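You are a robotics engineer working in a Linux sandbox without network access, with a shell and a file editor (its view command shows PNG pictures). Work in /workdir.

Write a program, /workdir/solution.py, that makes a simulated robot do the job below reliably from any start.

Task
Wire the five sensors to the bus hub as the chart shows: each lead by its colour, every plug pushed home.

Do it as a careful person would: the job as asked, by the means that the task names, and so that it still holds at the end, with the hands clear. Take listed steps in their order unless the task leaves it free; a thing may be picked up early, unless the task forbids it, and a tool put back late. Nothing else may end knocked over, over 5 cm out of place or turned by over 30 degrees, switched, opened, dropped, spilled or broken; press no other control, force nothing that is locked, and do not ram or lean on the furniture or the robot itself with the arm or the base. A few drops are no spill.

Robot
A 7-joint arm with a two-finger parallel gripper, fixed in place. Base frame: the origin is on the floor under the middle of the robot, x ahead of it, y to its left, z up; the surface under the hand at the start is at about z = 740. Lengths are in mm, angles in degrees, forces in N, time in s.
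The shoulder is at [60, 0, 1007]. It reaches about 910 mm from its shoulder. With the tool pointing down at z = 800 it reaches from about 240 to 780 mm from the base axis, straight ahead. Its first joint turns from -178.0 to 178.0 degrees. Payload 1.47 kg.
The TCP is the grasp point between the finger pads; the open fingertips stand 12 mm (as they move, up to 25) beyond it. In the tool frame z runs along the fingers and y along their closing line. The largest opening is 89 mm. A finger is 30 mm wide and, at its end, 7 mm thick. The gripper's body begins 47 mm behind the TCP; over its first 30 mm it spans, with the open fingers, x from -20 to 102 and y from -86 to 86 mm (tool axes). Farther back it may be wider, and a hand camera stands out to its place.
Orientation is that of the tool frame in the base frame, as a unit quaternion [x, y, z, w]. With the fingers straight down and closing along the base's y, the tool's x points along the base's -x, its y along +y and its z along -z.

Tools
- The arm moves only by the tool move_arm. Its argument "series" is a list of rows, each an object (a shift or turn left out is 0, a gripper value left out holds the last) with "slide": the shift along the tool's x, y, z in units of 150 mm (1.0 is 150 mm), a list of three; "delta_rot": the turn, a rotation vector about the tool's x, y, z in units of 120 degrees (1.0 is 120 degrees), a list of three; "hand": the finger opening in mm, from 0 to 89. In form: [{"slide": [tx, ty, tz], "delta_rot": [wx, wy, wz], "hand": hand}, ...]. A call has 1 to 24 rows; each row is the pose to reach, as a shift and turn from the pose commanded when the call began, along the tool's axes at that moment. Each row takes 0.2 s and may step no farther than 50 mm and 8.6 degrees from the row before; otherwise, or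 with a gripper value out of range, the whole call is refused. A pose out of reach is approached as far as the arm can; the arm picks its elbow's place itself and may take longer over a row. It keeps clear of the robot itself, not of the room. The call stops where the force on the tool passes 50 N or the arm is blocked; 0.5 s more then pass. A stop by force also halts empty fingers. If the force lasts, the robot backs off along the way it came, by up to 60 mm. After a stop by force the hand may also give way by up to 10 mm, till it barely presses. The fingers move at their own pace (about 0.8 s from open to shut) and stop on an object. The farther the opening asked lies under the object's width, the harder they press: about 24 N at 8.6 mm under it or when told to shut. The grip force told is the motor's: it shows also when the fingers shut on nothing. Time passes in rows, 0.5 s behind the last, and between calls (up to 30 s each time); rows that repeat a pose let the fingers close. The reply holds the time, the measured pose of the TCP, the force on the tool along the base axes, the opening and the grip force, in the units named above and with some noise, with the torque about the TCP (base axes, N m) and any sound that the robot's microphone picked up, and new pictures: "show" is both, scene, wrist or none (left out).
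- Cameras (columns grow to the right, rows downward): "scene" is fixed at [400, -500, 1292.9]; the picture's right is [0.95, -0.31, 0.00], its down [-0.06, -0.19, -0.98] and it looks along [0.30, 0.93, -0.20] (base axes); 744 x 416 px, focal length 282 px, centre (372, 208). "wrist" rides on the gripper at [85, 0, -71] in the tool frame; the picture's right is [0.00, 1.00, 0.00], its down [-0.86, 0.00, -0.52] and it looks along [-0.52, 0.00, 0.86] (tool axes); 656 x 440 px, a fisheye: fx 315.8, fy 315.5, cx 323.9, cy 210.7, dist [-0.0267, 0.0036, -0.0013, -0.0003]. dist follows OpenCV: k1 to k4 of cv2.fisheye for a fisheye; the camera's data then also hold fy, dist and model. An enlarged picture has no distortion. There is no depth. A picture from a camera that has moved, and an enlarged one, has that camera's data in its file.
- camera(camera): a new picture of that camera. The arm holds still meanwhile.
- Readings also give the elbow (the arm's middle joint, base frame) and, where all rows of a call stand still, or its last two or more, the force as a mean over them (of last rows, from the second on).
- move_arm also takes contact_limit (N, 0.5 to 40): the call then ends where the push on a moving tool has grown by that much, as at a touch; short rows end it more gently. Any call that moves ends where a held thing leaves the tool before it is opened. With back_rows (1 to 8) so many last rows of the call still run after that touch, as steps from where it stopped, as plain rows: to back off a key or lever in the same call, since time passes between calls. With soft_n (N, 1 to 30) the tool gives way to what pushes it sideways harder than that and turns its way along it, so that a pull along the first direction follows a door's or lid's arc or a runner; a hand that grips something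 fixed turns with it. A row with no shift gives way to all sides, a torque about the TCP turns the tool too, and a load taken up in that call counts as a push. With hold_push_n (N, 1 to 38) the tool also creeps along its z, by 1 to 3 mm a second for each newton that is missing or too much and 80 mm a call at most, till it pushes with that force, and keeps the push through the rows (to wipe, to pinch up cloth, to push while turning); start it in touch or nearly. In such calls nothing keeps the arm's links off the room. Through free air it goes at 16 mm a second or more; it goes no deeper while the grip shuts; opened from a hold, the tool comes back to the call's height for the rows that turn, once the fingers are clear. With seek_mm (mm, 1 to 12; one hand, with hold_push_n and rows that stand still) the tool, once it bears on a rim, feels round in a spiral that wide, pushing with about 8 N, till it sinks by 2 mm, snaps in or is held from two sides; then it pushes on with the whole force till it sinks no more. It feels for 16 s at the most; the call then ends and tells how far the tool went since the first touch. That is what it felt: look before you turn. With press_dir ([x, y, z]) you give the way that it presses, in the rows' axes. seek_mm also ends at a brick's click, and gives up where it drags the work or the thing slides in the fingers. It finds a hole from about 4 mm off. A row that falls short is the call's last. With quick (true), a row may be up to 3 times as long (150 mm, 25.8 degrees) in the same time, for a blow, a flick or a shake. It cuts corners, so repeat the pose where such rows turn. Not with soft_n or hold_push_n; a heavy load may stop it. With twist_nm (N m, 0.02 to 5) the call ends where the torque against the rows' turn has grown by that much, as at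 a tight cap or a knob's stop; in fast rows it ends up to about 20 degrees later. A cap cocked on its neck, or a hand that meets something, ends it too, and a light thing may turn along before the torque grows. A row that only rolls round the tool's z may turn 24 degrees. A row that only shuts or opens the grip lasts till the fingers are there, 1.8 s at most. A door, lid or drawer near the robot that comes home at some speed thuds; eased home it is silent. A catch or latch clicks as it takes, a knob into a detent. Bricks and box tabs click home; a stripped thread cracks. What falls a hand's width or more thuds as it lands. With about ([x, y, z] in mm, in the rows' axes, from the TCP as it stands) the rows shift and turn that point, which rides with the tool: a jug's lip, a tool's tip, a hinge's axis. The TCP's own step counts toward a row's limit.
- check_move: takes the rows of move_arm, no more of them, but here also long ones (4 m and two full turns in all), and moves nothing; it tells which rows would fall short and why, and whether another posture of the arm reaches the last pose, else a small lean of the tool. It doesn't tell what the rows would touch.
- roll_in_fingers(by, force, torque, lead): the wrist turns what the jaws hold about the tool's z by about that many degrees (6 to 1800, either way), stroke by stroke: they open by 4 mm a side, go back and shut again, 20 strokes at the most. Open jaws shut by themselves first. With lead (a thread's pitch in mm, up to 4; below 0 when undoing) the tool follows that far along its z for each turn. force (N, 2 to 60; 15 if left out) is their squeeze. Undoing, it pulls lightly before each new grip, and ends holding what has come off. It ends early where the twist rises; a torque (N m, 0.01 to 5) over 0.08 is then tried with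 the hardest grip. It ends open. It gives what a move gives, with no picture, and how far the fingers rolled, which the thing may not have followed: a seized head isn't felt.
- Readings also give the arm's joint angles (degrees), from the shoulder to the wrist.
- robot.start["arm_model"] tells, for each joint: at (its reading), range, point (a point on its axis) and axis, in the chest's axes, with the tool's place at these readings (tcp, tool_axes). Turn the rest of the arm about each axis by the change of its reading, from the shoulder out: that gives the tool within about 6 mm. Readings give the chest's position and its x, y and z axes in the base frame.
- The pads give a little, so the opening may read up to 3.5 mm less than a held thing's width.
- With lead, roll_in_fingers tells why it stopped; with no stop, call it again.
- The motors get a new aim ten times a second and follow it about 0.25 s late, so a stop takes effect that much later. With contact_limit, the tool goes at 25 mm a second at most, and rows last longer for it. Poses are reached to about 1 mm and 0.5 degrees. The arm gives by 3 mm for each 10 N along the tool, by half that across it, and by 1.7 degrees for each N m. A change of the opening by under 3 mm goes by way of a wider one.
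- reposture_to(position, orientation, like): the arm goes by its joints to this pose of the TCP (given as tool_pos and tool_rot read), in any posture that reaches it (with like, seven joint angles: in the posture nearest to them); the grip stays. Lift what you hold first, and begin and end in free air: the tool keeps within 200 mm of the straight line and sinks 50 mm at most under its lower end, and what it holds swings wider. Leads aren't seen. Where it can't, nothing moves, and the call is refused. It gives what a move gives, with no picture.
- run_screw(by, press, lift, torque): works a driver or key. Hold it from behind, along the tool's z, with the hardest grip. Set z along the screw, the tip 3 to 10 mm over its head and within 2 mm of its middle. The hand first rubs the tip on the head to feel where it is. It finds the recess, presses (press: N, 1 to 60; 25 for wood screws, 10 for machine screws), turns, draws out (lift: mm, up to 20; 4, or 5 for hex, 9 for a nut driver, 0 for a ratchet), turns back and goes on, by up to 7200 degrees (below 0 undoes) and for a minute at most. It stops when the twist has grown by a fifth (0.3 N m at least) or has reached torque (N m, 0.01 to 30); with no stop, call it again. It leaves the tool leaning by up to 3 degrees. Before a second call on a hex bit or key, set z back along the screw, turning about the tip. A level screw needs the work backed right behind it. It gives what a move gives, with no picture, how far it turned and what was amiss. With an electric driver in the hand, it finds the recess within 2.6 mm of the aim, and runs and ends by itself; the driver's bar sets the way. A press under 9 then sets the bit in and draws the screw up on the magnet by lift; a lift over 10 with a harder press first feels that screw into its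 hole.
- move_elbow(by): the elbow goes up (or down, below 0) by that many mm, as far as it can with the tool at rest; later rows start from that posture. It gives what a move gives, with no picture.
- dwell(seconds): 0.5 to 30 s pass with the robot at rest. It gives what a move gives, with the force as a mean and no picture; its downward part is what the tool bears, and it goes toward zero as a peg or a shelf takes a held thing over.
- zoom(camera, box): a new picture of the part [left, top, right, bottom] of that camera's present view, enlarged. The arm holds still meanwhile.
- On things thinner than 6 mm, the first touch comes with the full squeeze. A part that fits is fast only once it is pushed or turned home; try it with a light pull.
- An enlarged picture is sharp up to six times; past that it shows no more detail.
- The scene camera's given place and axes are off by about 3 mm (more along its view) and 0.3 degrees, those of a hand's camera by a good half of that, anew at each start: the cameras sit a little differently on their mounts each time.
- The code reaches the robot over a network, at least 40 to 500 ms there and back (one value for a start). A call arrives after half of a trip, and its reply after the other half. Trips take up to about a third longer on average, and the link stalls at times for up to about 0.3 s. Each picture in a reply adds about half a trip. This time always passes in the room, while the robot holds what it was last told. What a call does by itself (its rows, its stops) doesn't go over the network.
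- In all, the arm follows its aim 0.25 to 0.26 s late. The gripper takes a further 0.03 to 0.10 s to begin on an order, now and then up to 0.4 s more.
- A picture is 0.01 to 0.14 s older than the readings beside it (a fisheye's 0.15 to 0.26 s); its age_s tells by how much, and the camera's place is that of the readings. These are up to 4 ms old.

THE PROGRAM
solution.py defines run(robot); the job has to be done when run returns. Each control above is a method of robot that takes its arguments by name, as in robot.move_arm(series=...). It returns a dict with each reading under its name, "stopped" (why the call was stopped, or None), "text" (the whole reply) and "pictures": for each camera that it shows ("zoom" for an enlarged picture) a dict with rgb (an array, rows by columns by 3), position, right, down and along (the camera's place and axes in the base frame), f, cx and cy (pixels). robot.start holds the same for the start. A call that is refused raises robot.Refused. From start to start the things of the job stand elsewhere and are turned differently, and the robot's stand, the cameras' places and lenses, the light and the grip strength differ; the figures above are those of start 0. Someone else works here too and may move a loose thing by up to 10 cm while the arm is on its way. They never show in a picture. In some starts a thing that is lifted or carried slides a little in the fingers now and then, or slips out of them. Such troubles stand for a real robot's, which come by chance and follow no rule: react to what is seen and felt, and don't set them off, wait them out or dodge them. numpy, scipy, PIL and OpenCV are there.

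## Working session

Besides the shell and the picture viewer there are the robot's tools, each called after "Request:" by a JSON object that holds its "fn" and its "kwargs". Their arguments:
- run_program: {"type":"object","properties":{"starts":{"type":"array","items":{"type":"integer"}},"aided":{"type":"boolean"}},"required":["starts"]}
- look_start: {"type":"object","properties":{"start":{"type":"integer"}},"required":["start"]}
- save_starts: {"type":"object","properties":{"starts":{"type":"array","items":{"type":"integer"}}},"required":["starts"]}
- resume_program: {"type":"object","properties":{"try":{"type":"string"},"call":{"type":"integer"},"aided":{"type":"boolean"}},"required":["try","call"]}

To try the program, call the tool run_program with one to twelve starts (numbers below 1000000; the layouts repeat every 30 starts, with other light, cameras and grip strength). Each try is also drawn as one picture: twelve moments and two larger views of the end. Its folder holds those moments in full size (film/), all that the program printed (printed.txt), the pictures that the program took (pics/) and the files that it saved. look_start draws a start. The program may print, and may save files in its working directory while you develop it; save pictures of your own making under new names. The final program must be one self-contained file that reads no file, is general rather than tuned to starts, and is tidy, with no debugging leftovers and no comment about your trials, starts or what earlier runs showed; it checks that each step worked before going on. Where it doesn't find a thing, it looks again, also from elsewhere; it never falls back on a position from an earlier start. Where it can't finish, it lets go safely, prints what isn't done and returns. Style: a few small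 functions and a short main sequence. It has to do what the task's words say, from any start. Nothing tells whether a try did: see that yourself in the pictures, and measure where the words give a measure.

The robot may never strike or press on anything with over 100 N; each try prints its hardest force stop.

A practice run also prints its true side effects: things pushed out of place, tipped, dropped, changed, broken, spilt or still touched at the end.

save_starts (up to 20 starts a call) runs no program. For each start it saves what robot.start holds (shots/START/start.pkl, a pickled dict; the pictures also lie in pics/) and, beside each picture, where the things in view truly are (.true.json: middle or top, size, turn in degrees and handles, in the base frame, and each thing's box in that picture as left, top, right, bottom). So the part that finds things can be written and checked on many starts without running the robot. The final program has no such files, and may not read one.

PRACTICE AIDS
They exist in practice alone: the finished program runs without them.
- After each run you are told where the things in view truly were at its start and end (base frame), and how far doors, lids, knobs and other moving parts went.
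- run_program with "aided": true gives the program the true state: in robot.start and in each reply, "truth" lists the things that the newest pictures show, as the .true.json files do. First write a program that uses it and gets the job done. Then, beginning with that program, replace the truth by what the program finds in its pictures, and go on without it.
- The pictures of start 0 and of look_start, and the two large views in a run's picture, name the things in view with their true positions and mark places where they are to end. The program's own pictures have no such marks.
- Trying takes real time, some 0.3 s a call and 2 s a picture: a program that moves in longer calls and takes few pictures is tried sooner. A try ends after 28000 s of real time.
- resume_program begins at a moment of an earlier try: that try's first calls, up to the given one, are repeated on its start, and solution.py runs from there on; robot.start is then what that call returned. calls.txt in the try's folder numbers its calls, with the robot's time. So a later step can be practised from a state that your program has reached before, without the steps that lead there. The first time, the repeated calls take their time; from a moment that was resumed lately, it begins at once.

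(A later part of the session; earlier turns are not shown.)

```bash
cd /workdir && sed -n 1,420p solution.py
```

```text
"""Wire the five sensors to the bus hub as the chart behind the rail shows.

The hand's camera finds the rail, reads the chart and looks the bench over. Leads that lie in each
other's way are lifted apart by their bends; then each plug is gripped and pushed in until it snaps.
"""
from collections import namedtuple

import cv2
import numpy as np
from scipy import ndimage
from scipy.optimize import least_squares
from scipy.spatial.transform import Rotation as Rot

UP = np.array([0.0, 0.0, 1.0])
SHOULDER = np.array([60.0, 0.0, 1007.0])
NOMINAL_BENCH = 740.0

# The rail: each port's place along it from port 3, and the heights over the bench (mm).
PORTS = dict(zip("AB12345CDE", (-220, -150, -70, -35, 0, 35, 70, 150, 220, 290)))
PORT_HEIGHT, LABEL_HEIGHT, LABEL_BACK = 32.0, 55.9, 17.2

# A place on the bench is a complex number: along the rail + 1j * out from it. The bench's near right corner:
BENCH_EDGE = 388 + 333j

# A plug: a square body with a pin. Its place is the middle of the body's front face.
BODY_WIDTH, BODY_LENGTH, PIN_LENGTH = 12.0, 28.0, 14.0
HUES = {"red": 27, "yellow": 85, "green": 177, "blue": 241}
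COLOURS = (*HUES, "black")

# A cable: its width, its length from a plug to the bend, and each colour's darkness, redness and yellowness.
CABLE_WIDTH, LEG = 3.0, 215.0
CABLE_LOOKS = np.array([(0.55, 0.42, 0.25), (0.28, 0.09, 0.37), (0.46, -0.23, 0.08),
                        (0.45, -0.09, -0.32), (0.85, 0.02, 0.05)])

# The chart draws the rail to scale; the middle of the row of wires under its boxes, by the rail.
CHART_WIRES, CHART_LEAN, CHART_SCALE = (35, -161, 202), 28, 0.68

# The fingers, nearly shut: how far they stand beyond the TCP, half their width, and two openings.
FINGER_REACH, FINGER_HALF = 24.5, 15.0
AJAR, NARROW = 22.0, 15.0
CAMERA_MOUNT = np.array([85.0, 0.0, -71.0])

# From where the bench is looked over: along the rail, out from it, and the hand's turn.
SURVEY_VIEWS = ((180, 150, 180), (-110, 150, 180), (-110, 290, 180), (180, 290, 180),
                (35, 190, 180), (-270, 200, 200), (320, 200, 160))

# Limits: steps in all, misses with a plug before its lead is lifted, lifts of a lead before the others go first,
# and attempts at a plug that is in its socket but not home.
MOST_MOVES, MOST_MISSES, MOST_LIFTS, MOST_REDOS = 40, 4, 6, 4


def ahead(heading):
    return np.array([np.cos(np.radians(heading)), np.sin(np.radians(heading)), 0.0])


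def rightward(heading):
    return ahead(heading - 90)


def heading_of(vector):
    return np.degrees(np.arctan2(vector[1], vector[0]))


def wrap(angle):
    return (angle + 180) % 360 - 180


def tool_axes(heading, pitch=0.0):
    """Fingers down with the camera facing along heading; pitch leans the fingertips forward."""
    down = np.column_stack([-ahead(heading), -rightward(heading), -UP])
    return Rot.from_rotvec(rightward(heading) * pitch, degrees=True).as_matrix() @ down


# ---------------------------------------------------------------- camera geometry

def camera_axes(cam):
    return np.array([cam["right"], cam["down"], cam["along"]], float)


def remounted(cam, error):
    """The picture with its camera shifted (mm) and turned (degrees) in the camera's own axes."""
    axes = camera_axes(cam)
    right, down, along = Rot.from_rotvec(error[3:], degrees=True).as_matrix() @ axes
    return dict(cam, position=cam["position"] + error[:3] @ axes, right=right, down=down, along=along)


def project(cam, points):
    x, y, z = np.moveaxis((np.asarray(points, float) - cam["position"]) @ camera_axes(cam).T, -1, 0)
    if cam.get("model") == "fisheye":
        radius = np.hypot(x, y) + 1e-9
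        angle = np.arctan2(radius, z)
        scale = angle * np.polyval([*cam["dist"][::-1], 1], angle ** 2) / radius
    else:
        scale = 1 / np.maximum(z, 1e-3)
    return np.stack([cam["cx"] + cam["f"] * x * scale, cam["cy"] + cam.get("fy", cam["f"]) * y * scale], -1)


def grid(origin, across, up, xs, ys):
    return origin + xs[None, :, None] * across + ys[:, None, None] * up


def sample(cam, image, points):
    """The image's values at a grid of points in the room."""
    uv = project(cam, points).astype(np.float32)
    return cv2.remap(image, uv[..., 0], uv[..., 1], cv2.INTER_LINEAR, borderMode=cv2.BORDER_REPLICATE)


def unhidden(cam, points):
    """Whether points show in a whole hand picture, clear of its rim and of the open gripper."""
    u, v = np.moveaxis(project(cam, points) - [cam["cx"], cam["cy"]], -1, 0)
    return (v > 4 - cam["cy"]) & (np.hypot(u, v) < 305) & ((v < 22) | (v < 110) & (abs(u) > 175))


def log_grey(cam):
    return np.log(cam["rgb"].mean(2).astype(np.float32) + 25)


def blur(image, sigma):
    return cv2.GaussianBlur(np.asarray(image, np.float32), (0, 0), sigma)


# ---------------------------------------------------------------- the arm

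class Arm:
    """Moves the tool to poses in the base frame and takes pictures with the hand's camera."""

    def __init__(self, robot):
        self.robot = robot
        self.mount_error = np.zeros(6)
        self.heard = ""
        self.note(robot.start)

    def note(self, reply):
        self.reply = reply
        self.pos = np.array(reply["tool_pos"], float)
        self.axes = Rot.from_quat(reply["tool_rot"]).as_matrix()
        self.force = np.array(reply.get("mean force", reply["ft_force"]), float)
        self.opening = reply["opening"]
        sounds = " ".join(line for line in reply["text"].splitlines() if line.startswith("heard"))
        self.heard += sounds
        if "thud" in sounds:
            print("Something was heard to fall.")

    def rows(self, poses, step):
        """Rows that lead from the present pose through the poses along straight lines."""
        rows, pos, axes = [], self.pos, self.axes
        for next_pos, next_axes in poses:
            spin = Rot.from_matrix(axes.T @ next_axes).as_rotvec()
            count = int(max(np.linalg.norm(next_pos - pos) / step, np.degrees(np.linalg.norm(spin)) / 8)) + 1
            for part in np.arange(1, count + 1) / count:
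                slide = self.axes.T @ (pos + part * (next_pos - pos) - self.pos)
                turn = (Rot.from_matrix(self.axes.T @ axes) * Rot.from_rotvec(part * spin)).as_rotvec(degrees=True)
                rows.append({"slide": (slide / 150).tolist(), "delta_rot": (turn / 120).tolist()})
            pos, axes = next_pos, next_axes
        return rows

    def follow(self, poses, hand=None, step=45.0, **options):
        """Straight moves through the poses; true unless they were stopped."""
        for _ in range(6):
            rows = self.rows(poses, step)
            series = [row if hand is None else dict(row, hand=hand) for row in (rows + rows[-1:])[:24]]
            self.note(self.robot.move_arm(series=series, **options))
            if self.reply["stopped"] or len(rows) < 24:
                break
            poses = poses[-1:]
        return not self.reply["stopped"]

    def go(self, pos, axes=None, **options):
        return self.follow([(pos, self.axes if axes is None else axes)], **options)

    def settle(self, pos, axes, within):
        """Correct the pose until the readings agree with it."""
        for _ in range(4):
            turn = np.degrees(Rot.from_matrix(self.axes.T @ axes).magnitude())
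            if np.linalg.norm(pos - self.pos) < within and turn < within:
                break
            self.go(pos, axes)

    def grip(self, opening):
        self.note(self.robot.move_arm(series=[{"hand": opening}] * 2))

    def look(self):
        self.note(self.robot.dwell(seconds=0.5))
        return remounted(self.robot.camera(camera="wrist")["pictures"]["wrist"], self.mount_error)

    def zoom(self, cam, middle, half):
        """An enlarged picture of the part of the present view about a pixel."""
        size = np.array(cam["rgb"].shape[1::-1])
        middle = np.clip(middle, half, size - half)
        box = np.r_[middle - half, middle + half].astype(int).tolist()
        return remounted(self.robot.zoom(camera="wrist", box=box)["pictures"]["zoom"], self.mount_error)

    def travel(self, pos, axes):
        """Take the empty hand through free air to a pose, by the joints and with the elbow up; true if it does."""
        bearing = heading_of(pos - SHOULDER)
        like = [bearing, 20, 0, 100, 0, 65, wrap(bearing - heading_of(axes[:, 1]) + 270)]
        try:
            self.note(self.robot.reposture_to(position=pos.tolist(), like=like,
                                              orientation=Rot.from_matrix(axes).as_quat().tolist()))
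        except self.robot.Refused:
            return False
        return not self.reply["stopped"]


def wrist_allows(pos, heading):
    """The hand's heading, turned a little where the last joint would be at its end."""
    twist = wrap(heading - heading_of(pos - SHOULDER))
    return heading + np.copysign(max(0, 10 - abs(twist)), twist)


def view_over(arm, point, heading):
    """A picture from 200 mm straight above a point, with the hand turned another way if need be."""
    for turn in (0, 45, -45):
        axes = tool_axes(wrist_allows(point, heading + turn), -12)
        if arm.travel(point + 200 * UP - axes @ CAMERA_MOUNT, axes):
            break
    return arm.look()


def stretch(pos, axes):
    """How far the wrist is from the shoulder."""
    return np.linalg.norm(pos - 247 * axes[:, 2] - SHOULDER)


# ---------------------------------------------------------------- the rail

class Rail:
    """The rail's pose: port 3's mouth, and the heading in which plugs go in."""

    def __init__(self, origin, heading):
        self.origin, self.heading = np.array(origin, float), heading
        self.inward, self.along = ahead(heading), rightward(heading)

    def at(self, along, out, height):
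        """The point so far along the rail, out from its face and over the bench."""
        return self.origin + along * self.along - out * self.inward + (height - PORT_HEIGHT) * UP

    def local(self, point):
        """A point as (along, out, height)."""
        offset = point - self.origin
        return np.array([offset @ self.along, -offset @ self.inward, offset[2] + PORT_HEIGHT])

    def place(self, point):
        """A point's place on the bench."""
        return complex(*self.local(point)[:2])

    def on_bench(self, places, height):
        places = np.asarray(places)[..., None]
        return self.at(places.real, places.imag, height)

    def port(self, name):
        return self.at(PORTS[name], 0, PORT_HEIGHT)

    def label(self, name):
        return self.at(PORTS[name], -LABEL_BACK, LABEL_HEIGHT)


def spot_rail(cam):
    """The best match for the row of white labels on top of the rail, and its score."""
    res = 2.5
    along, back = np.meshgrid(np.arange(-240, 310, res), np.arange(-15, 16, res))
    pattern = np.where(abs(along) < 92, 0.2, 0.35)
    for name, place in PORTS.items():
        if name.isalpha():
            pattern[abs(along - place) < 23] = 0.5
        pattern[(abs(along - place) < 11) & (abs(back) < 11)] = 0.85
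    pattern = blur(pattern, 1) - blur(pattern, 5)
    grey, found = log_grey(cam), []
    xs, ys = np.arange(-650, 650, res), np.arange(350, 850, res)
    facing = heading_of(cam["position"] + 150 * ahead(heading_of(cam["along"])))
    for heading in np.arange(facing - 60, facing + 60, 2.0):
        points = grid((NOMINAL_BENCH + LABEL_HEIGHT) * UP, rightward(heading), ahead(heading), xs, ys)
        top = sample(cam, grey, points)
        top = blur(top, 1) - blur(top, 5)
        energy = cv2.matchTemplate(top * top, np.ones_like(pattern), cv2.TM_CCORR) + 0.002 * pattern.size
        match = cv2.matchTemplate(top, pattern, cv2.TM_CCORR) / np.sqrt(energy) / np.linalg.norm(pattern)
        _, score, _, (x, y) = cv2.minMaxLoc(match)
        mouth = points[y + 6, x + 96] - LABEL_BACK * ahead(heading) + (PORT_HEIGHT - LABEL_HEIGHT) * UP
        found.append((score, Rail(mouth, heading)))
    return max(found, key=lambda item: item[0])


def mark_offset(cam, grey, centre, across, up, is_ring, search):
    """Where a port's ring or its top label truly lies near centre, or None."""
    res = 0.4
    half = 27 if is_ring else 35
    x, y = np.meshgrid(*[np.arange(-half, half + 1) * res] * 2)
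    size = np.hypot(x, y) if is_ring else np.maximum(abs(x), abs(y))
    shape = (size < 7.5) - 0.7 * (size < 2.4) if is_ring else (size < 11) - 0.3 * (size < 7)
    reach = int(search / res)
    span = np.arange(-half - reach, half + reach + 1) * res
    match = cv2.matchTemplate(sample(cam, grey, grid(centre, across, up, span, span)), blur(shape, 1.5),
                              cv2.TM_CCOEFF_NORMED)
    _, score, _, (i, j) = cv2.minMaxLoc(match)
    if score < 0.65 or min(i, j) == 0 or max(i, j) == 2 * reach:
        return None
    dx, dy = (0.5 * (a - c) / (a - 2 * b + c - 1e-9) for a, b, c in (match[j, i - 1:i + 2], match[j - 1:j + 2, i]))
    return centre + res * ((i + dx - reach) * across + (j + dy - reach) * up)


def fit_rail(views, rail):
    """Fit the rail's pose and the camera's mounting error to the marks; also gives how many agree."""
    state = np.r_[rail.origin, rail.heading, np.zeros(6)]
    agree = 0
    for search, kinds in ((14, [Rail.label]), (4, [Rail.label, Rail.port]), (2, [Rail.label, Rail.port])):
        seen = []
        for index, view in enumerate(views):
            cam, grey = remounted(view, state[4:]), log_grey(view)
            for kind in kinds:
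                up = UP if kind is Rail.port else rail.inward
                for name in PORTS:
                    if unhidden(cam, kind(rail, name)):
                        point = mark_offset(cam, grey, kind(rail, name), rail.along, up, kind is Rail.port, search)
                        if point is not None:
                            seen.append((index, kind, name, project(cam, point)))
        if len(seen) < 12:
            return rail, state[4:], 0

        def misfit(x):
            cams, guess = [remounted(view, x[4:]) for view in views], Rail(x[:3], x[3])
            pixels = [project(cams[index], kind(guess, name)) - uv for index, kind, name, uv in seen]
            return np.r_[np.ravel(pixels) / 0.3, x[4:] / [1.5, 1.5, 2.5, 0.17, 0.17, 0.17]]

        fit = least_squares(misfit, state, loss="soft_l1")
        state, rail = fit.x, Rail(fit.x[:3], fit.x[3])
        agree = np.sum(np.hypot(*fit.fun[:-6].reshape(-1, 2).T) < 4)
    return rail, state[4:], agree


def view_from(arm, rail, along, out, height, turn=0.0, pitch=0.0):
    """A picture with the tool at a place before the rail, or a little nearer to the robot if need be."""
    for nearer in (0, 40):
        pos = rail.at(along, out + nearer, height)
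        if arm.travel(pos, tool_axes(wrist_allows(pos, rail.heading + turn), pitch)):
            break
    return arm.look()


def find_rail(arm):
    """Look round for the rail, then measure it, and the camera's mounting, from close by."""
    bearing = heading_of(arm.pos - SHOULDER)
    for turn in (None, 0, -35, 35, -70, 70, -105, 105):
        if turn is not None:
            arm.travel(460 * ahead(bearing + turn) + (NOMINAL_BENCH + 310) * UP, tool_axes(bearing + turn - 15))
        score, rail = spot_rail(arm.look())
        if score < 0.45:
            continue
        views = [view_from(arm, rail, 35, 85, 270)]
        score, rail = spot_rail(views[0])
        if score < 0.45:
            continue
        for pose in ((-90, 60, 135, 20, 15), (30, 110, 150, -10, 30), (170, 50, 135, -35, 10),
                     (140, 30, 150, 180, -5), (-60, 30, 150, 180, -5)):
            views.append(view_from(arm, rail, *pose))
        rail, error, agree = fit_rail(views, rail)
        if agree >= 30:
            arm.mount_error = error
            return rail
    return None


# ---------------------------------------------------------------- colours, the chart and the plugs

Plug = namedtuple("Plug", "score middle heading")


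def colour_maps(cam, distance):
    """How strongly each pixel shows each colour (0 to 1), against the pale ground about so far away."""
    image = np.log(blur(cam["rgb"], 0.6) + 12)
    span = int(20 * cam["f"] / distance) * 2 + 1
    ground = cv2.morphologyEx(blur(image, 1), cv2.MORPH_CLOSE, np.ones((span, span)))
    red, green, blue = np.moveaxis(image - ground, -1, 0)
    chroma = (red - green) + 1j * ((red + green) / 2 - blue)
    maps = {}
    for colour, hue in HUES.items():
        turned = chroma * np.exp(-1j * np.radians(hue))
        maps[colour] = turned.real - 1.2 * abs(turned.imag) - 0.05
    maps["black"] = -(red + green + blue) / 3 - 0.2 - 3 * np.maximum(np.max(list(maps.values()), 0) - 0.08, 0)
    return {colour: np.clip(shown / 0.55, 0, 1).astype(np.float32) for colour, shown in maps.items()}


def edge_map(cam):
    """Where a picture has sharp edges (0 to 1): things, but not their soft shadows."""
    image = np.log(blur(cam["rgb"], 0.8) + 12)
    return np.clip((cv2.morphologyEx(image, cv2.MORPH_GRADIENT, np.ones((3, 3))).max(2) - 0.14) / 0.15, 0, 1)


def chart_wires(cam, rail):
    """Each colour's two ports, left one first, by the wires under the chart's boxes; None if unclear."""
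    up = UP * np.cos(np.radians(CHART_LEAN)) + rail.inward * np.sin(np.radians(CHART_LEAN))
    row = rail.at(*CHART_WIRES)
    maps = colour_maps(cam, np.linalg.norm(row - cam["position"]))
    maps["black"] *= 0.5
    places = CHART_SCALE * (np.array(list(PORTS.values())) - CHART_WIRES[0])
    strips = [grid(row, rail.along, up, places + shift, np.arange(-5, 6.0)) for shift in np.arange(-12, 12.5, 0.5)]
    wires = np.array([[sample(cam, maps[colour], strip).mean(0) for colour in COLOURS] for strip in strips])
    wires = ndimage.maximum_filter1d(wires, 5, axis=0)[wires.sum((1, 2)).argmax()]
    chart = [[port for port, shown in zip(PORTS, wires.T) if shown.argmax() == lead and shown.max() > 0.25]
             for lead in range(len(COLOURS))]
    return chart if all(sorted(map(str.isdigit, ports)) == [False, True] for ports in chart) else None


def read_chart(arm, rail):
    """Read the chart, from other places as long as it is unclear."""
    for pose in ((35, 80, 290, 0, 55), (35, 110, 260, 0, 65), (35, 50, 320, 0, 45)):
        cam = view_from(arm, rail, *pose)
        middle = project(cam, rail.at(*CHART_WIRES))
        chart = chart_wires(arm.zoom(cam, middle, (185, 70)), rail) or chart_wires(cam, rail)
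        if chart:
            return chart
    return None


def plug_outline(x, y, smear):
    """A plug's picture about its body's middle (x to its right, y to its pin), with its top shifted by smear."""
    inside = np.maximum(abs(x) - np.interp(y, (-26, -14), (2, 4)), y)
    for part in (-1, -0.5, 0, 0.5, 1):
        body = np.maximum(abs(x - part * smear[0]) - BODY_WIDTH / 2, abs(y - part * smear[1]) - BODY_LENGTH / 2)
        inside = np.minimum(inside, body)
    return np.clip(0.5 - inside / 1.5, 0, 1).astype(np.float32)
```

```bash
cd /workdir && sed -n 420,800p solution.py
```

```text
    return np.clip(0.5 - inside / 1.5, 0, 1).astype(np.float32)


def match_plug(cam, shown, middle, headings, reach, res, part=(-42, 32)):
    """The best fit of (a part of) a plug's outline to a colour map, within reach of middle."""
    xs, ys = np.arange(-13, 13.1, res), np.arange(part[0], part[1] + 0.1, res)
    steps = np.arange(-reach, reach + 0.1, res)
    sight = middle - cam["position"]
    best = Plug(0.0, middle, headings[0])
    for heading in headings:
        across, forward = rightward(heading), ahead(heading)
        outline = plug_outline(*np.meshgrid(xs, ys), np.array([across, forward]) @ sight / sight[2] * BODY_WIDTH / 2)
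        points = grid(middle, across, forward, xs[0] - reach + res * np.arange(len(xs) + len(steps) - 1),
                      ys[0] - reach + res * np.arange(len(ys) + len(steps) - 1))
        patch = sample(cam, shown, points)
        _, score, _, (i, j) = cv2.minMaxLoc(cv2.matchTemplate(patch, outline, cv2.TM_CCOEFF_NORMED))
        if score > best.score and np.average(patch[j:j + len(ys), i:i + len(xs)], weights=outline) > 0.25:
            best = Plug(score, middle + steps[i] * across + steps[j] * forward, heading)
    return best


def paint_out(cam, shown, middle, heading, size):
    """Clear a box in the room, of this length, width and height, from a colour map."""
    corners = (np.array(list(np.ndindex(2, 2, 2))) - 0.5) * size @ [ahead(heading), rightward(heading), UP]
    cv2.fillConvexPoly(shown, cv2.convexHull(project(cam, middle + corners).round().astype(np.int32)), 0)


def trace_cable(cam, shown, plug, steps):
    """Points along a plug's cable in steps of 8 mm, each with the heading toward the plug."""
    point, heading, trace = plug.middle - 26 * ahead(plug.heading) - 2 * UP, plug.heading, []
    for _ in range(steps):
        turns = np.arange(-21, 22, 3)
        rays = point - np.array([ahead(heading + turn) for turn in turns])[:, None] * np.arange(4, 17, 2)[:, None]
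        best = np.argmax(sample(cam, shown, rays).mean(1) - abs(turns) / 150)
        point, heading = rays[best, 2], heading + 0.7 * turns[best]
        trace.append((point, heading))
    return trace


def doubt(cam, shown, plug):
    """How much less a match is worth for being no wider than a cable, or for having no cable."""
    flanks = grid(plug.middle, rightward(plug.heading), ahead(plug.heading),
                  np.array([-4.5, 4.5]), np.arange(-11, 12.0))
    across = np.array([point + np.outer([-7, 0, 7], rightward(heading))
                       for point, heading in trace_cable(cam, shown, plug, 9)])
    left, cable, right = sample(cam, shown, across).T
    return (max(0.45 - sample(cam, shown, flanks).mean(0).min(), 0)
            + 1.5 * np.clip(0.2 - np.median(cable - np.minimum(left, right)), 0, 0.2))


def loose_plugs(cam, shown, rail, region, res):
    """The plugs of one colour map that lie on the bench in a region (left, right, near, far)."""
    shown, found = shown.copy(), []
    for along in range(-250, 330, 20):
        paint_out(cam, shown, rail.at(along, -45, 28), rail.heading, (92, 22, 58))
        paint_out(cam, shown, rail.at(along, 0, 2), rail.heading, (18, 22, 4))
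    points = grid(rail.at(0, 0, BODY_WIDTH / 2), rail.along, -rail.inward,
                  np.arange(*region[:2], 2.0), np.arange(*region[2:], 2.0))
    open_view = unhidden(cam, points)
    for _ in range(8):
        bulk = blur(sample(cam, shown, points) * open_view, 2.8)
        if bulk.max() < 0.3:
            break
        peak = points[np.unravel_index(bulk.argmax(), bulk.shape)]
        plug = match_plug(cam, shown, peak, np.arange(0, 360, 12), 9, 1.5)
        plug = match_plug(cam, shown, plug.middle, plug.heading + np.arange(-9, 9.1, 3), 9, 1.0)
        plug = match_plug(cam, shown, plug.middle, plug.heading + np.arange(-3, 3.1, 1), 2, res)
        plug = plug._replace(score=plug.score - doubt(cam, shown, plug))
        if plug.score > 0.62:
            found.append(plug)
            paint_out(cam, shown, plug.middle, plug.heading, (BODY_LENGTH, BODY_WIDTH, BODY_WIDTH - 2))
        else:
            open_view &= np.linalg.norm(points - peak, axis=-1) > 14
    return found


def plug_at_port(cam, colour, rail, port):
    """How far the plug in a port stands out from home, by its body's sharp rear edge; None if there is none."""
    middle = rail.at(PORTS[port], BODY_LENGTH / 2 + 5, PORT_HEIGHT)
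    plug = match_plug(cam, colour_maps(cam, 190)[colour], middle, [rail.heading], 8, 0.5, part=(-32, -4))
    along, out, _ = rail.local(plug.middle)
    if plug.score < 0.65 or abs(along - PORTS[port]) > 3:
        return None
    gaps = out - BODY_LENGTH / 2 + np.arange(-8, 5, 0.25)
    rear = rail.at(along, BODY_LENGTH, PORT_HEIGHT + BODY_WIDTH / 2)
    flanks = grid(rear, rail.along, -rail.inward, np.array([-5, -4.5, 4.5, 5]), gaps)
    light = sample(cam, np.log(blur(cam["rgb"].min(2), 0.6) + 12), flanks).mean(1)
    return gaps[np.gradient(light).argmax()]


def distinct(plugs):
    """The plugs, best match first, each only once."""
    kept = []
    for plug in sorted(plugs, key=lambda plug: -plug.score):
        if all(np.linalg.norm(plug.middle - other.middle) > 10 for other in kept):
            kept.append(plug)
    return kept


# ---------------------------------------------------------------- the leads, seen from above

Lead = namedtuple("Lead", "plugs mask points bend")
BENCH = np.arange(-410, 400) + 1j * np.arange(8, 420)[:, None]


def cable_maps(cam, distance):
    """One layer for each colour that passes 0.5 on its cable, also over the dark beyond the bench."""
    ground = cv2.medianBlur(cam["rgb"], int(17 * cam["f"] / distance) * 2 + 1)
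    red, green, blue = np.moveaxis(np.log((blur(cam["rgb"], 0.8) + 12) / (ground + 12.0)), -1, 0)
    look = np.dstack([np.maximum(-(red + green + blue) / 3, 0), red - green, (red + green) / 2 - blue])
    sizes = np.linalg.norm(CABLE_LOOKS, axis=1)
    match = look @ CABLE_LOOKS.T / sizes
    return (match * (match == match.max(2, keepdims=True)) / sizes).astype(np.float32)


def top_view(views, rail, places, distance):
    """Which of the places show each colour of cable, each by the nearest picture that has it in view."""
    points = rail.on_bench(places, CABLE_WIDTH / 2)
    nearest = np.argmin([np.linalg.norm(points - cam["position"], axis=-1) + 1e4 * ~unhidden(cam, points)
                         for cam in views], 0)
    shown = np.zeros((len(COLOURS), *places.shape), bool)
    for index, cam in enumerate(views):
        for layer, strength in zip(shown, cv2.split(cable_maps(cam, distance))):
            layer |= (sample(cam, strength, points) > 0.5) & (nearest == index) & unhidden(cam, points)
    shown[COLOURS.index("black")] &= (places.imag < BENCH_EDGE.imag - 6) & (places.real < BENCH_EDGE.real - 10)
    return shown


def bridged(mask):
    """A cable's mask with its short gaps filled."""
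    filled = mask.copy()
    for angle in np.radians(np.arange(0, 180, 10)):
        tip = np.round(11 * np.array([np.cos(angle), np.sin(angle)])).astype(int)
        line = cv2.line(np.zeros((23, 23), np.uint8), tuple(11 - tip), tuple(11 + tip), 1)
        filled |= cv2.morphologyEx(mask.astype(np.uint8), cv2.MORPH_CLOSE, line) > 0
    return filled


def find_lead(shown, plugs):
    """The lead whose plugs lie at these places, from its colour's top view; its bend is farthest from them.
    With no plug in sight, the longest piece of cable is taken, from where it is nearest to the rail."""
    pieces = ndimage.label(cv2.dilate(shown.astype(np.uint8), np.ones((13, 13))))[0]
    plugs = plugs or [BENCH[pieces == np.bincount(pieces[shown]).argmax()][0]]
    distance = np.min([abs(BENCH - plug) for plug in plugs], 0)
    mask = shown & np.isin(pieces, pieces[distance < 25]) & (distance < LEG + 50)
    points = np.r_[BENCH[mask][::7], plugs]
    distance = np.min([abs(points - plug) for plug in plugs], 0)
    return Lead(np.array(plugs), mask, points, points[distance >= distance.max() - 6].mean())


def grip_spots(places, top, lead, bend):
    """Places to grip a lead near its bend: the cost by what is in the fingers' way and by how far
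    it is from the bend, the place, and the direction across the cable that points into the bend."""
    own, others = places[top[lead]], places[np.delete(top, lead, 0).any(0)]
    for seed in own[abs(own - bend) < 55][::12]:
        spot = own[abs(own - seed) < 14].mean()
        along = np.exp(0.5j * np.angle(((own[abs(own - spot) < 15] - spot) ** 2).sum()))
        mine, theirs = (own - spot) / along, (others - spot) / along
        clutter = np.r_[mine[abs(mine.imag) > 7], theirs]
        blocking = np.sum((abs(clutter.real) < FINGER_HALF + 2) & (abs(clutter.imag) < NARROW / 2 + 10))
        unseen = np.sum(np.histogram(mine.real[abs(mine.imag) < 6], 10, (-15, 15))[0] == 0)
        yield blocking + 15 * unseen + 1.5 * abs(spot - bend), spot, 1j * along * np.sign(mine.imag.mean() or 1)


# ---------------------------------------------------------------- the order of the work
# A lead is plugged in only when it covers no loose one by it; till then leads are lifted into other lanes.
# For the planning, a lead is where it lies (first), in one of the lanes, or plugged in (last).

LANES = np.linspace(-265, 310, 16)
LANE_PLUGS = np.array([-45 + 110j, 45 + 110j])
LANE_SHAPE = np.array([-52 + 90j, 52 + 90j, -45 + 310j, 45 + 310j])
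WAYS = np.exp(-2j * np.pi * np.arange(72) / 72)


def outlines(shapes):
    """How far each set of points extends in each direction."""
    return np.array([(np.asarray(points)[:, None] * WAYS).real.max(0) for points in shapes])


def clash(first, second, margin):
    """For each pair of outlines, how badly they overlap or come nearer than the margin (0 to 3)."""
    gap = -(first[:, None] + np.roll(second, len(WAYS) // 2, -1)).min(-1)
    return np.minimum(np.logaddexp(0, (margin - gap) / 10) / 2, 3)


def plugged_shape(ports):
    """The corners of what a lead covers when it is plugged in at these places."""
    depth = np.sqrt(max((LEG + 15) ** 2 - np.ptp(ports) ** 2 / 4, 80 ** 2))
    return np.r_[ports, ports + 70j, ports.mean() + [-25, 25] + 1j * depth]


def holding_down(lead, other):
    """How much another lead hinders the lifting of one: by lying over it, or by lying at its bend."""
    touching = (lead.mask & ndimage.maximum_filter(other.mask, 7)).any()
    covered = np.sum(bridged(lead.mask) & ~lead.mask & other.mask) if touching else 0
    return min(covered / 25, 4) + np.clip((25 - abs(other.points - lead.bend).min()) / 10, 0, 1)


def step_costs(job, shapes, this):
    """What it costs to lift a lead, to lay it into a lane and to plug it in, for all places of all leads."""
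    def spread(table, *leads):
        sizes = [len(shapes[k]) if k in leads else 1 for k in shapes]
        return np.einsum(np.float32(table), leads, sorted(leads)).reshape(sizes)

    lead, ports, own = job.leads[this], job.ports[this], shapes[this]
    plugs = [lead.plugs, *(LANES[:, None] + LANE_PLUGS), ports]
    lying = np.arange(len(own)) == 0
    plugged = np.r_[np.zeros(len(own) - 1), np.inf]
    span = np.array([abs(ends[:, None] - ports).max() for ends in plugs])
    curled = abs(lead.plugs - lead.bend).min() < 120
    awkward = job.misses[this].sum() + 10 * (len(lead.plugs) < 2)
    lift = spread(plugged + 1 + 0.5 * job.lifts[this] + lying * 3 * curled, this)
    lay = spread(plugged + np.where(lying, np.inf, 0), this)
    plug = spread(plugged + (np.maximum(span - 335, 0) / 25) ** 2 + lying * awkward, this)
    for other in shapes.keys() - {this}:
        loose = np.arange(len(shapes[other])) < len(shapes[other]) - 1
        held = np.outer(lying, np.arange(len(loose)) == 0) * holding_down(lead, job.leads[other])
        covering = 3 * clash(np.maximum(own, own[-1]), shapes[other], 15)
        covered = 1.5 * clash(outlines(plugs), shapes[other], 30)
        lift = lift + spread(held, this, other)
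        lay = lay + spread(clash(own, shapes[other], 8) * np.where(loose, 3, 0.15), this, other)
        plug = plug + spread(held + np.where(loose, covering, covered), this, other)
    return lift, lay, plug


def cheapest_step(job):
    """The first step of the cheapest way to plug in the leads that are loose at both ends."""
    shapes = {}
    for this, lead in job.leads.items():
        later = [*(LANES[:, None] + LANE_SHAPE), plugged_shape(job.ports[this])]
        shapes[this] = outlines([lead.points] + ([] if job.seated[this].any() else later))
    costs = {this: (axis, *step_costs(job, shapes, this))
             for axis, this in enumerate(shapes) if not job.seated[this].any()}
    to_go = np.full([len(places) for places in shapes.values()], np.inf, np.float32)
    to_go.flat[-1] = 0
    for _ in range(8):
        for axis, lift, lay, plug in costs.values():
            by_lane = lift + (lay + to_go).min(axis, keepdims=True)
            to_go = np.minimum(to_go, np.minimum(by_lane, plug + to_go.take([-1], axis)))
    steps = []
    for this, (axis, lift, lay, plug) in costs.items():
        moved = tuple(slice(None) if k == axis else 0 for k in range(to_go.ndim))
        steps += [(cost, this, lane) for cost, lane in zip(lift.flat[0] + (lay[moved] + to_go[moved])[1:-1], LANES)]
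        steps.append((plug.flat[0] + to_go[moved][-1], this, None))
    return min(steps, key=lambda step: step[0])[1:]


def next_step(job):
    """A lead, and the lane to lift it into or None to plug it in; None if nothing more can be done.
    A lead that is in at one end comes first, and is lifted if its other plug can't be seen or got in."""
    untouched = any(not job.seated[lead].any() for lead in job.leads)
    for lead, end in np.argwhere(~job.seated & job.seated[:, ::-1]):
        if (lead, end) in job.loose and job.misses[lead, end] < MOST_MISSES + job.failed_lifts[lead]:
            return lead, None
        if job.lifts[lead] < MOST_LIFTS or not untouched:
            return lead, job.ports[lead].mean()
    return cheapest_step(job) if untouched else None


# ---------------------------------------------------------------- handling a plug

CARRY_HEIGHT = 68.0


class Grip:
    """How the hand holds a plug: camera ahead of the pin, the fingertips leaning forward by pitch,
    so far back from the body's front and so high over its underside."""

    def __init__(self, pitch, back, height):
        self.pitch = pitch
        sin, cos = np.sin(np.radians(pitch)), np.cos(np.radians(pitch))
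        self.back = FINGER_REACH * sin + FINGER_HALF * cos + back
        self.above = FINGER_REACH * cos + FINGER_HALF * sin + height - BODY_WIDTH / 2

    def pose(self, front, heading):
        """The tool's pose for a plug whose body's front is at front."""
        return front - self.back * ahead(heading) + self.above * UP, tool_axes(heading + 180, -self.pitch)

    def front(self, arm):
        """Where the held plug's front is."""
        return arm.pos + self.back * ahead(heading_of(arm.axes[:, 1]) + 90) - self.above * UP


def reaching_grip(places, back, height=2.0):
    """The most upright grip with which the arm reaches all of the (front, heading) places."""
    for pitch in (5, 10, 15, 20):
        grip = Grip(pitch, back, height)
        if all(stretch(*grip.pose(front + 40 * UP, heading)) < 700 for front, heading in places):
            break
    return grip


def holds_plug(arm):
    return abs(arm.opening - BODY_WIDTH) < 1.8


def reach_down(arm, pos, axes, opening):
    """Lower the fingers on both sides of a thing until they are there or touch; how high they stay."""
    if arm.go(pos + 50 * UP, axes, hand=opening):
        arm.settle(pos + 50 * UP, axes, within=1)
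        if arm.go(pos + 16 * UP, axes, step=5, contact_limit=4):
            arm.settle(pos + 16 * UP, axes, within=0.8)
            arm.go(pos, axes, step=1.5, contact_limit=4)
    return arm.pos[2] - pos[2]


def take(arm, grip, front, heading, opening, leeway):
    """Grip a plug, if the fingers get to within leeway of their place; the grip is set to how it is held."""
    if reach_down(arm, *grip.pose(front, heading), opening) > leeway:
        return False
    arm.grip(0)
    arm.heard = ""
    miss = front - grip.front(arm)
    grip.back, grip.above = grip.back + miss @ ahead(heading), grip.above - miss[2]
    return holds_plug(arm)


def let_go(arm, opening=AJAR):
    """Open the fingers no wider than needed and raise them."""
    arm.grip(max(opening, arm.opening + 4))
    arm.go(arm.pos + 60 * UP, step=20)
    if abs(arm.opening - AJAR) > 2:
        arm.grip(AJAR)


def carry(arm, rail, grip, front, heading):
    """Lift the plug over the others and bring it over a place; false if it is lost or held back."""
    for place, axes in ((grip.front(arm), arm.axes), (front, grip.pose(front, heading)[1])):
        pos = grip.pose(place + (CARRY_HEIGHT - rail.local(place)[2]) * UP, heading_of(axes[:, 1]) + 90)[0]
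        if not arm.go(pos, axes, step=25, contact_limit=7):
            return False
    arm.settle(pos, axes, within=1)
    return holds_plug(arm)


def lay_down(arm, rail, grip, front, heading):
    """Bring the held plug over a place and lower it until it lies on the bench or on what is there."""
    carry(arm, rail, grip, front, heading)
    pos = arm.pos + (BODY_WIDTH / 2 - rail.local(grip.front(arm))[2]) * UP
    if arm.go(pos + 12 * UP, step=5, contact_limit=5):
        arm.go(pos, step=3, contact_limit=4)


def stands_out(arm, rail, grip):
    """How far the held plug is from home."""
    return rail.local(grip.front(arm))[1]


def push_home(arm, rail, grip):
    """Push the held plug into the socket before it, feeling for the hole if need be; true if it snaps in."""
    if holds_plug(arm) and stands_out(arm, rail, grip) < PIN_LENGTH - 4.5:
        arm.go(arm.pos + (stands_out(arm, rail, grip) + 10) * rail.inward, step=3, contact_limit=16)
    if holds_plug(arm) and "snap" not in arm.heard:
        arm.note(arm.robot.move_arm(series=[{}] * 3, hold_push_n=18, seek_mm=5,
                                    press_dir=(arm.axes.T @ rail.inward).tolist()))
    arm.go(arm.pos + 0.15 * (arm.force @ rail.inward) * rail.inward)
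    return "snap" in arm.heard


def draw_out(arm, rail):
    """Draw the held plug out of its socket; true if it comes."""
    return arm.go(arm.pos - 32 * rail.inward, step=5, contact_limit=25) and holds_plug(arm)


def plug_in(arm, rail, grip, port):
    """Lower the held plug before its port and push it home. One that jams aslant may settle
    in the socket and is gripped anew; if it still doesn't snap in, it is drawn out again."""
    def pose(gap):
        return grip.pose(rail.port(port) - gap * rail.inward, rail.heading)

    for gap, step in ((PIN_LENGTH + 18, 5), (PIN_LENGTH + 11, 5), (PIN_LENGTH + 5, 5), (5, 3)):
        free = arm.go(*pose(gap), step=step, contact_limit=6)
        if not free and gap < PIN_LENGTH + 18:
            break
    for attempt in range(3):
        if attempt:
            arm.grip(BODY_WIDTH + 4)
            arm.go(*pose(stands_out(arm, rail, grip)))
            arm.grip(0)
        if push_home(arm, rail, grip):
            return True
```

```bash
cd /workdir && sed -n 800,1120p solution.py
```

```text
            return True
        if not holds_plug(arm) or stands_out(arm, rail, grip) > PIN_LENGTH - 5:
            break
    if holds_plug(arm):
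        draw_out(arm, rail)
    return False


def in_the_way(cam, clutter, middle, heading, opening):
    """How much clutter (square mm) lies between and under fingers that come down at a place."""
    xs = np.arange(-opening / 2 - 15, opening / 2 + 15.1)
    shown = sample(cam, clutter, grid(middle, rightward(heading), ahead(heading), xs, np.arange(-16, 17.0)))
    return (shown * np.where(abs(xs) <= opening / 2 + 8, 1, 0.3)).sum()


def clearest_grip(cam, clutter, plug):
    """The least trouble from clutter with which a plug can be gripped, with that opening and setback."""
    return min((in_the_way(cam, clutter, plug.middle - (1 + back) * ahead(plug.heading), plug.heading, opening)
                + 2 * back + AJAR - opening, opening, back) for opening in (AJAR, NARROW + 2) for back in (3, 7, 11))


def might_hook(cam, clutter, plug):
    """Whether something lies by a plug's front or pin, which would come along if the plug rose straight up."""
    beside = grid(plug.middle, rightward(plug.heading), ahead(plug.heading),
                  np.arange(-12, 13.0), np.arange(BODY_LENGTH / 2 + PIN_LENGTH + 3))
    return sample(cam, clutter, beside).sum() > 15


def look_down_on(arm, rail, colour, plug):
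    """From straight above a plug: the picture, the plug, its cable and all else; None if it isn't there."""
    cam = view_over(arm, plug.middle, plug.heading + 180)
    shown = colour_maps(cam, 200)[colour]
    along, out, _ = rail.local(plug.middle)
    seen = loose_plugs(cam, shown, rail, (along - 20, along + 20, out - 20, out + 20), 0.5)
    seen = [other for other in seen if np.linalg.norm(other.middle - plug.middle) < 10]
    if not seen:
        return None
    plug, clutter = seen[0], edge_map(cam)
    cable = trace_cable(cam, shown, plug, 12)
    paint_out(cam, clutter, plug.middle, plug.heading, (BODY_LENGTH + 6, BODY_WIDTH + 5, BODY_WIDTH))
    paint_out(cam, clutter, plug.middle, plug.heading, (BODY_LENGTH + 2 * PIN_LENGTH + 6, 12, 4))
    for point, heading in cable:
        paint_out(cam, clutter, point, heading, (14, 10, 4))
    return cam, plug, cable, clutter


# ---------------------------------------------------------------- handling a cable

HANG_HEIGHT, NEAREST_REACH = 320.0, 255.0


def holding_pose(point, axes):
    """The pose with the fingertips at a point, leaning outward as far as is needed to reach it."""
    for lean in range(0, 45, 5):
        leaning = Rot.from_rotvec(rightward(heading_of(point - SHOULDER)) * lean, degrees=True).as_matrix() @ axes
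        pos = point - (FINGER_REACH - CABLE_WIDTH / 2) * leaning[:, 2]
        if stretch(pos, leaning) < 690:
            break
    return pos, leaning


def holds_cable(arm):
    return abs(arm.opening - CABLE_WIDTH) < 1.5


def pinch(arm, point, heading):
    """Grip a cable that runs along heading, on the bench or drooping over its edge."""
    pos, axes = holding_pose(point - 3 * UP, tool_axes(heading))
    if reach_down(arm, pos, axes, NARROW) > 15:
        return False
    if not arm.reply["stopped"]:
        arm.go(pos - 10 * UP, axes, step=1.5, contact_limit=4)
    arm.go(arm.pos + 0.7 * UP)
    arm.grip(0)
    return holds_cable(arm)


def tug_free(arm, rail, cam, plug, cable, clutter, attempt):
    """Draw a plug that the fingers can't get at to a clear place, by its cable."""
    def trouble(shift):
        place = plug.middle + shift
        there = in_the_way(cam, clutter, place, plug.heading, AJAR + 10) + 10 * max(45 - rail.local(place)[1], 0)
        return there + 0.3 * (np.linalg.norm(shift) + in_the_way(cam, clutter, place - shift / 2, plug.heading, 0))

    shift = min((side * rightward(plug.heading) - back * ahead(plug.heading)
                 for side in (-45, -25, 0, 25, 45) for back in (0, 25, 50) if side or back > 25), key=trouble)
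    costs = [in_the_way(cam, clutter, *spot, NARROW) + 6 * step for step, spot in enumerate(cable)]
    point, heading = cable[1 + np.argsort(costs[1:])[3 * attempt % 9]]
    if pinch(arm, point - 2.5 * UP, heading + 180) and arm.go(arm.pos + 5 * UP, step=5, contact_limit=4):
        arm.go(arm.pos + 1.15 * shift, step=5, contact_limit=4)
    let_go(arm, NARROW)


def find_grip(arm, rail, this, lead, attempt):
    """From above a lead's bend: where to grip it, and the heading from there into the bend; None if nowhere."""
    bend = rail.on_bench(lead.bend, CABLE_WIDTH / 2)
    outward = heading_of(bend)
    cam = view_over(arm, bend + max(NEAREST_REACH + 40 - np.hypot(*bend[:2]), 0) * ahead(outward), outward + 90)
    places = lead.bend + np.arange(-80, 81) + 1j * np.arange(-80, 81)[:, None]
    spots = [(cost, rail.on_bench(spot, CABLE_WIDTH / 2), rail.heading - 90 - np.degrees(np.angle(inward)))
             for cost, spot, inward in grip_spots(places, top_view([cam], rail, places, 200), this, lead.bend)]
    spots = sorted((spot for spot in spots if np.hypot(*spot[1][:2]) > NEAREST_REACH), key=lambda spot: spot[0])
    for _ in range(attempt % 3):
        spots = [spot for spot in spots if np.linalg.norm(spot[1] - spots[0][1]) > 15] or spots
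    return spots[0][1:] if spots else None


def lift_into_lane(arm, rail, lead, point, heading, lane, size):
    """Lift a lead by its bend until its plugs hang free, and lay it down with its plugs toward the rail.
    A size under 1 makes the whole swing smaller."""
    def spare_turn(side):
        twist = (heading + side - heading_of(point - SHOULDER)) % 360
        swing = wrap(heading_of(over - SHOULDER) - heading_of(point - SHOULDER))
        return min(180 - abs(twist - 180), 180 - abs(twist + wrap(rail.heading - heading) - swing - 180), 30)

    over = rail.at(lane, 130, size * HANG_HEIGHT)
    way = rail.on_bench(lead.plugs.mean(), CABLE_WIDTH / 2) - point
    rise = [point + part * way + size * height * UP
            for part, height in ((0, 30), (0.15, 140), (0.55, 230), (0.6, HANG_HEIGHT))]
    arc = [rail.at(lane, 65 + size * 250 * np.sin(angle), 8 + size * 240 * np.cos(angle))
           for angle in np.radians(range(0, 91, 15))]
    side = max((90, -90), key=spare_turn)
    first, last = tool_axes(heading + side), tool_axes(rail.heading + side)
    done = arm.travel(*holding_pose(point + 110 * UP, first)) and pinch(arm, point, heading + side)
    if done:
        done = (arm.follow([holding_pose(place, first) for place in rise], contact_limit=7) and holds_cable(arm)
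                and arm.go(*holding_pose(over, last), contact_limit=7) and holds_cable(arm))
        if done:
            arm.follow([holding_pose(place, last) for place in arc], contact_limit=7)
        elif holds_cable(arm):
            arm.go(*holding_pose(point + 10 * UP, first), contact_limit=7)
    let_go(arm, NARROW)
    return done


# ---------------------------------------------------------------- the job

class Job:
    """What is known of the five leads, and of the ten plugs by (lead, end).
    A plug is seated if it is in its socket at all, and home if it snapped in and has been flush since."""

    def __init__(self, rail, chart):
        self.rail, self.chart = rail, np.array(chart)
        self.ports = np.vectorize(PORTS.get)(self.chart)
        self.seated = np.zeros(self.chart.shape, bool)
        self.home = np.zeros(self.chart.shape, bool)
        self.misses = np.zeros(self.chart.shape, int)
        self.redone = np.zeros(self.chart.shape, int)
        self.lifts = np.zeros(len(COLOURS), int)
        self.failed_lifts = np.zeros(len(COLOURS), int)
        self.loose, self.leads = {}, {}

    def undone(self):
        return [f"{COLOURS[lead]} to {self.chart[lead, end]}" for lead, end in np.argwhere(~self.home)]


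def find_plugs(arm, job, leads, least_views):
    """Find the loose plugs of some leads, from further places as long as one is missing or doubtful."""
    def enough(lead, score):
        return sum(plug.score > score for plug in found[lead]) >= np.sum(~job.seated[lead])

    rail, views, found = job.rail, [], {lead: [] for lead in leads}
    for along, out, turn in SURVEY_VIEWS:
        cam = view_from(arm, rail, along, out, 260, turn, -5)
        views.append(cam)
        maps = colour_maps(cam, 330)
        region = max(along - 280, -400), min(along + 280, 440), max(out - 150, 8), BENCH_EDGE.imag
        for lead in leads:
            shown = maps[COLOURS[lead]]
            for port in job.chart[lead, job.seated[lead]]:
                paint_out(cam, shown, rail.port(port) - BODY_LENGTH / 2 * rail.inward, rail.heading, (44, 15, 15))
            if not enough(lead, 0.85):
                found[lead] = distinct(found[lead] + loose_plugs(cam, shown, rail, region, 1.0))
        if len(views) >= least_views and all(enough(lead, 0.8) for lead in leads):
            break
    job.loose = {}
    for lead, plugs in found.items():
        ends = np.flatnonzero(~job.seated[lead])
        plugs = sorted(plugs[:len(ends)], key=lambda plug: plug.middle @ rail.along)
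        job.loose.update({(lead, end): plug for end, plug in zip(ends, plugs)})
    return views


def survey(arm, job):
    """Find how all the leads lie. Where a plug isn't on the bench or didn't go in, the ports are looked at."""
    views = find_plugs(arm, job, range(len(COLOURS)), 4)
    open_ends = [(lead, end) for lead, end in np.argwhere(~job.seated)]
    doubtful = {key[0] for key in open_ends if key not in job.loose or job.misses[key]}
    if check_ports(arm, job, [key for key in open_ends if key[0] in doubtful]):
        views = find_plugs(arm, job, range(len(COLOURS)), 4)
    job.leads = {}
    for lead, shown in enumerate(top_view(views, job.rail, BENCH, 330)):
        plugs = [job.rail.place(plug.middle) for key, plug in job.loose.items() if key[0] == lead]
        plugs += list(job.ports[lead, job.seated[lead]] + 1j * BODY_LENGTH)
        if plugs or shown.any():
            job.leads[lead] = find_lead(shown, plugs)


def connect(arm, job, lead, end):
    """Take a loose plug to its port; if it doesn't go in, it is laid back."""
    rail, port = job.rail, job.chart[lead, end]
    sight = look_down_on(arm, rail, COLOURS[lead], job.loose[lead, end])
    if sight is None:
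        return
    cam, plug, _, clutter = sight
    trouble, opening, back = clearest_grip(cam, clutter, plug)
    if trouble > 30 and job.misses[lead, end] % 2:
        tug_free(arm, rail, *sight, job.misses[lead, end] // 2)
        return
    source = plug.middle + BODY_LENGTH / 2 * ahead(plug.heading), plug.heading
    target = rail.port(port) - (PIN_LENGTH + 18) * rail.inward, rail.heading
    height = 2.0 if trouble < 40 else 4.5
    grip = reaching_grip([source, target], back, height)
    if take(arm, grip, *source, opening, 8 - height):
        if might_hook(cam, clutter, plug):
            arm.go(arm.pos - 32 * ahead(plug.heading) + 3 * UP, step=5, contact_limit=5)
        if carry(arm, rail, grip, *target) and plug_in(arm, rail, grip, port):
            job.seated[lead, end] = job.home[lead, end] = True
        elif holds_plug(arm):
            lay_down(arm, rail, grip, *source)
    let_go(arm, max(opening, NARROW + 4))


def plug_in_lead(arm, job, lead):
    """Both plugs of a lead, first the one on the side to which the lead has to go."""
    ends = np.flatnonzero(~job.seated[lead])
    rightmost_first = job.ports[lead].mean() > job.leads[lead].plugs.real.mean()
    for count, end in enumerate(ends[::-1] if rightmost_first else ends):
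        if count:
            find_plugs(arm, job, [lead], 1)
        if (lead, end) in job.loose:
            connect(arm, job, lead, end)
        if job.seated[lead, end]:
            check_port(arm, job, lead, end)
        if not job.seated[lead, end]:
            print(f"The {COLOURS[lead]} plug for port {job.chart[lead, end]} didn't go in at this attempt.")
            job.misses[lead, end] += 1
            break


def move_lead(arm, job, lead, lane):
    """Lift a lead into a lane; less high if it is plugged in at one end."""
    spot = find_grip(arm, job.rail, lead, job.leads[lead], job.failed_lifts[lead])
    size = 0.6 if job.seated[lead].any() else 1.0
    job.lifts[lead] += 1
    if spot and lift_into_lane(arm, job.rail, job.leads[lead], *spot, lane, size):
        job.misses[lead], job.failed_lifts[lead] = 0, 0
    else:
        print(f"The {COLOURS[lead]} lead didn't get to its lane at this attempt.")
        job.failed_lifts[lead] += 1


def redo_plug(arm, job, lead, end, gap, snapped):
    """Push a plug home that is in its socket but hasn't snapped in. One that won't go, or snapped in
    but isn't flush, may have a cable caught behind it: it is drawn out and laid on the bench."""
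    rail, port = job.rail, job.chart[lead, end]
    front = rail.port(port) - gap * rail.inward
    grip = reaching_grip([(front, rail.heading)], 6)
    if take(arm, grip, front, rail.heading, AJAR, 4) and not snapped and push_home(arm, rail, grip):
        job.home[lead, end] = True
    elif holds_plug(arm) and draw_out(arm, rail):
        lay_down(arm, rail, grip, rail.at(PORTS[port], 110, 0), rail.heading)
        job.seated[lead, end] = False
    elif arm.opening < BODY_WIDTH / 2:
        job.seated[lead, end] = False
    let_go(arm)


def check_port(arm, job, lead, end):
    """Look at a port, and see to a plug there that isn't home; true if one had to be seen to."""
    rail, port, snapped = job.rail, job.chart[lead, end], job.home[lead, end]
    gap = plug_at_port(view_from(arm, rail, PORTS[port], 95, 135, 180, -10), COLOURS[lead], rail, port)
    job.seated[lead, end] |= gap is not None
    job.home[lead, end] &= gap is not None and gap < 0.8
    if job.home[lead, end] or not job.seated[lead, end] or job.redone[lead, end] >= MOST_REDOS:
        return False
    job.redone[lead, end] += 1
    redo_plug(arm, job, lead, end, gap or 0, snapped)
    return True


def check_ports(arm, job, keys):
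    """Check all of these ports; true if a plug had to be seen to."""
    return any([check_port(arm, job, *key) for key in keys])


def do_step(arm, job, lead, lane):
    if lane is None:
        plug_in_lead(arm, job, lead)
    else:
        move_lead(arm, job, lead, lane)


def wire_up(arm, job):
    """Look, and do the next step, until all plugs are in and a last round shows nothing more to see to."""
    for _ in range(MOST_MOVES):
        survey(arm, job)
        step = next_step(job)
        if step:
            do_step(arm, job, *step)
        elif not job.seated.all():
            break
        if job.seated.all() and not check_ports(arm, job, np.ndindex(job.seated.shape)):
            break


def run(robot):
    arm = Arm(robot)
    rail = find_rail(arm)
    chart = rail and read_chart(arm, rail)
    if not chart:
        print("Not done: no lead is plugged in, as the", "chart can't be read." if rail else "rail isn't found.")
        return
    job = Job(rail, chart)
    arm.grip(AJAR)
    wire_up(arm, job)
    arm.go(arm.pos + 80 * UP)
    print("Not done: " + ", ".join(job.undone()) if job.undone() else "All ten plugs are home.")
```

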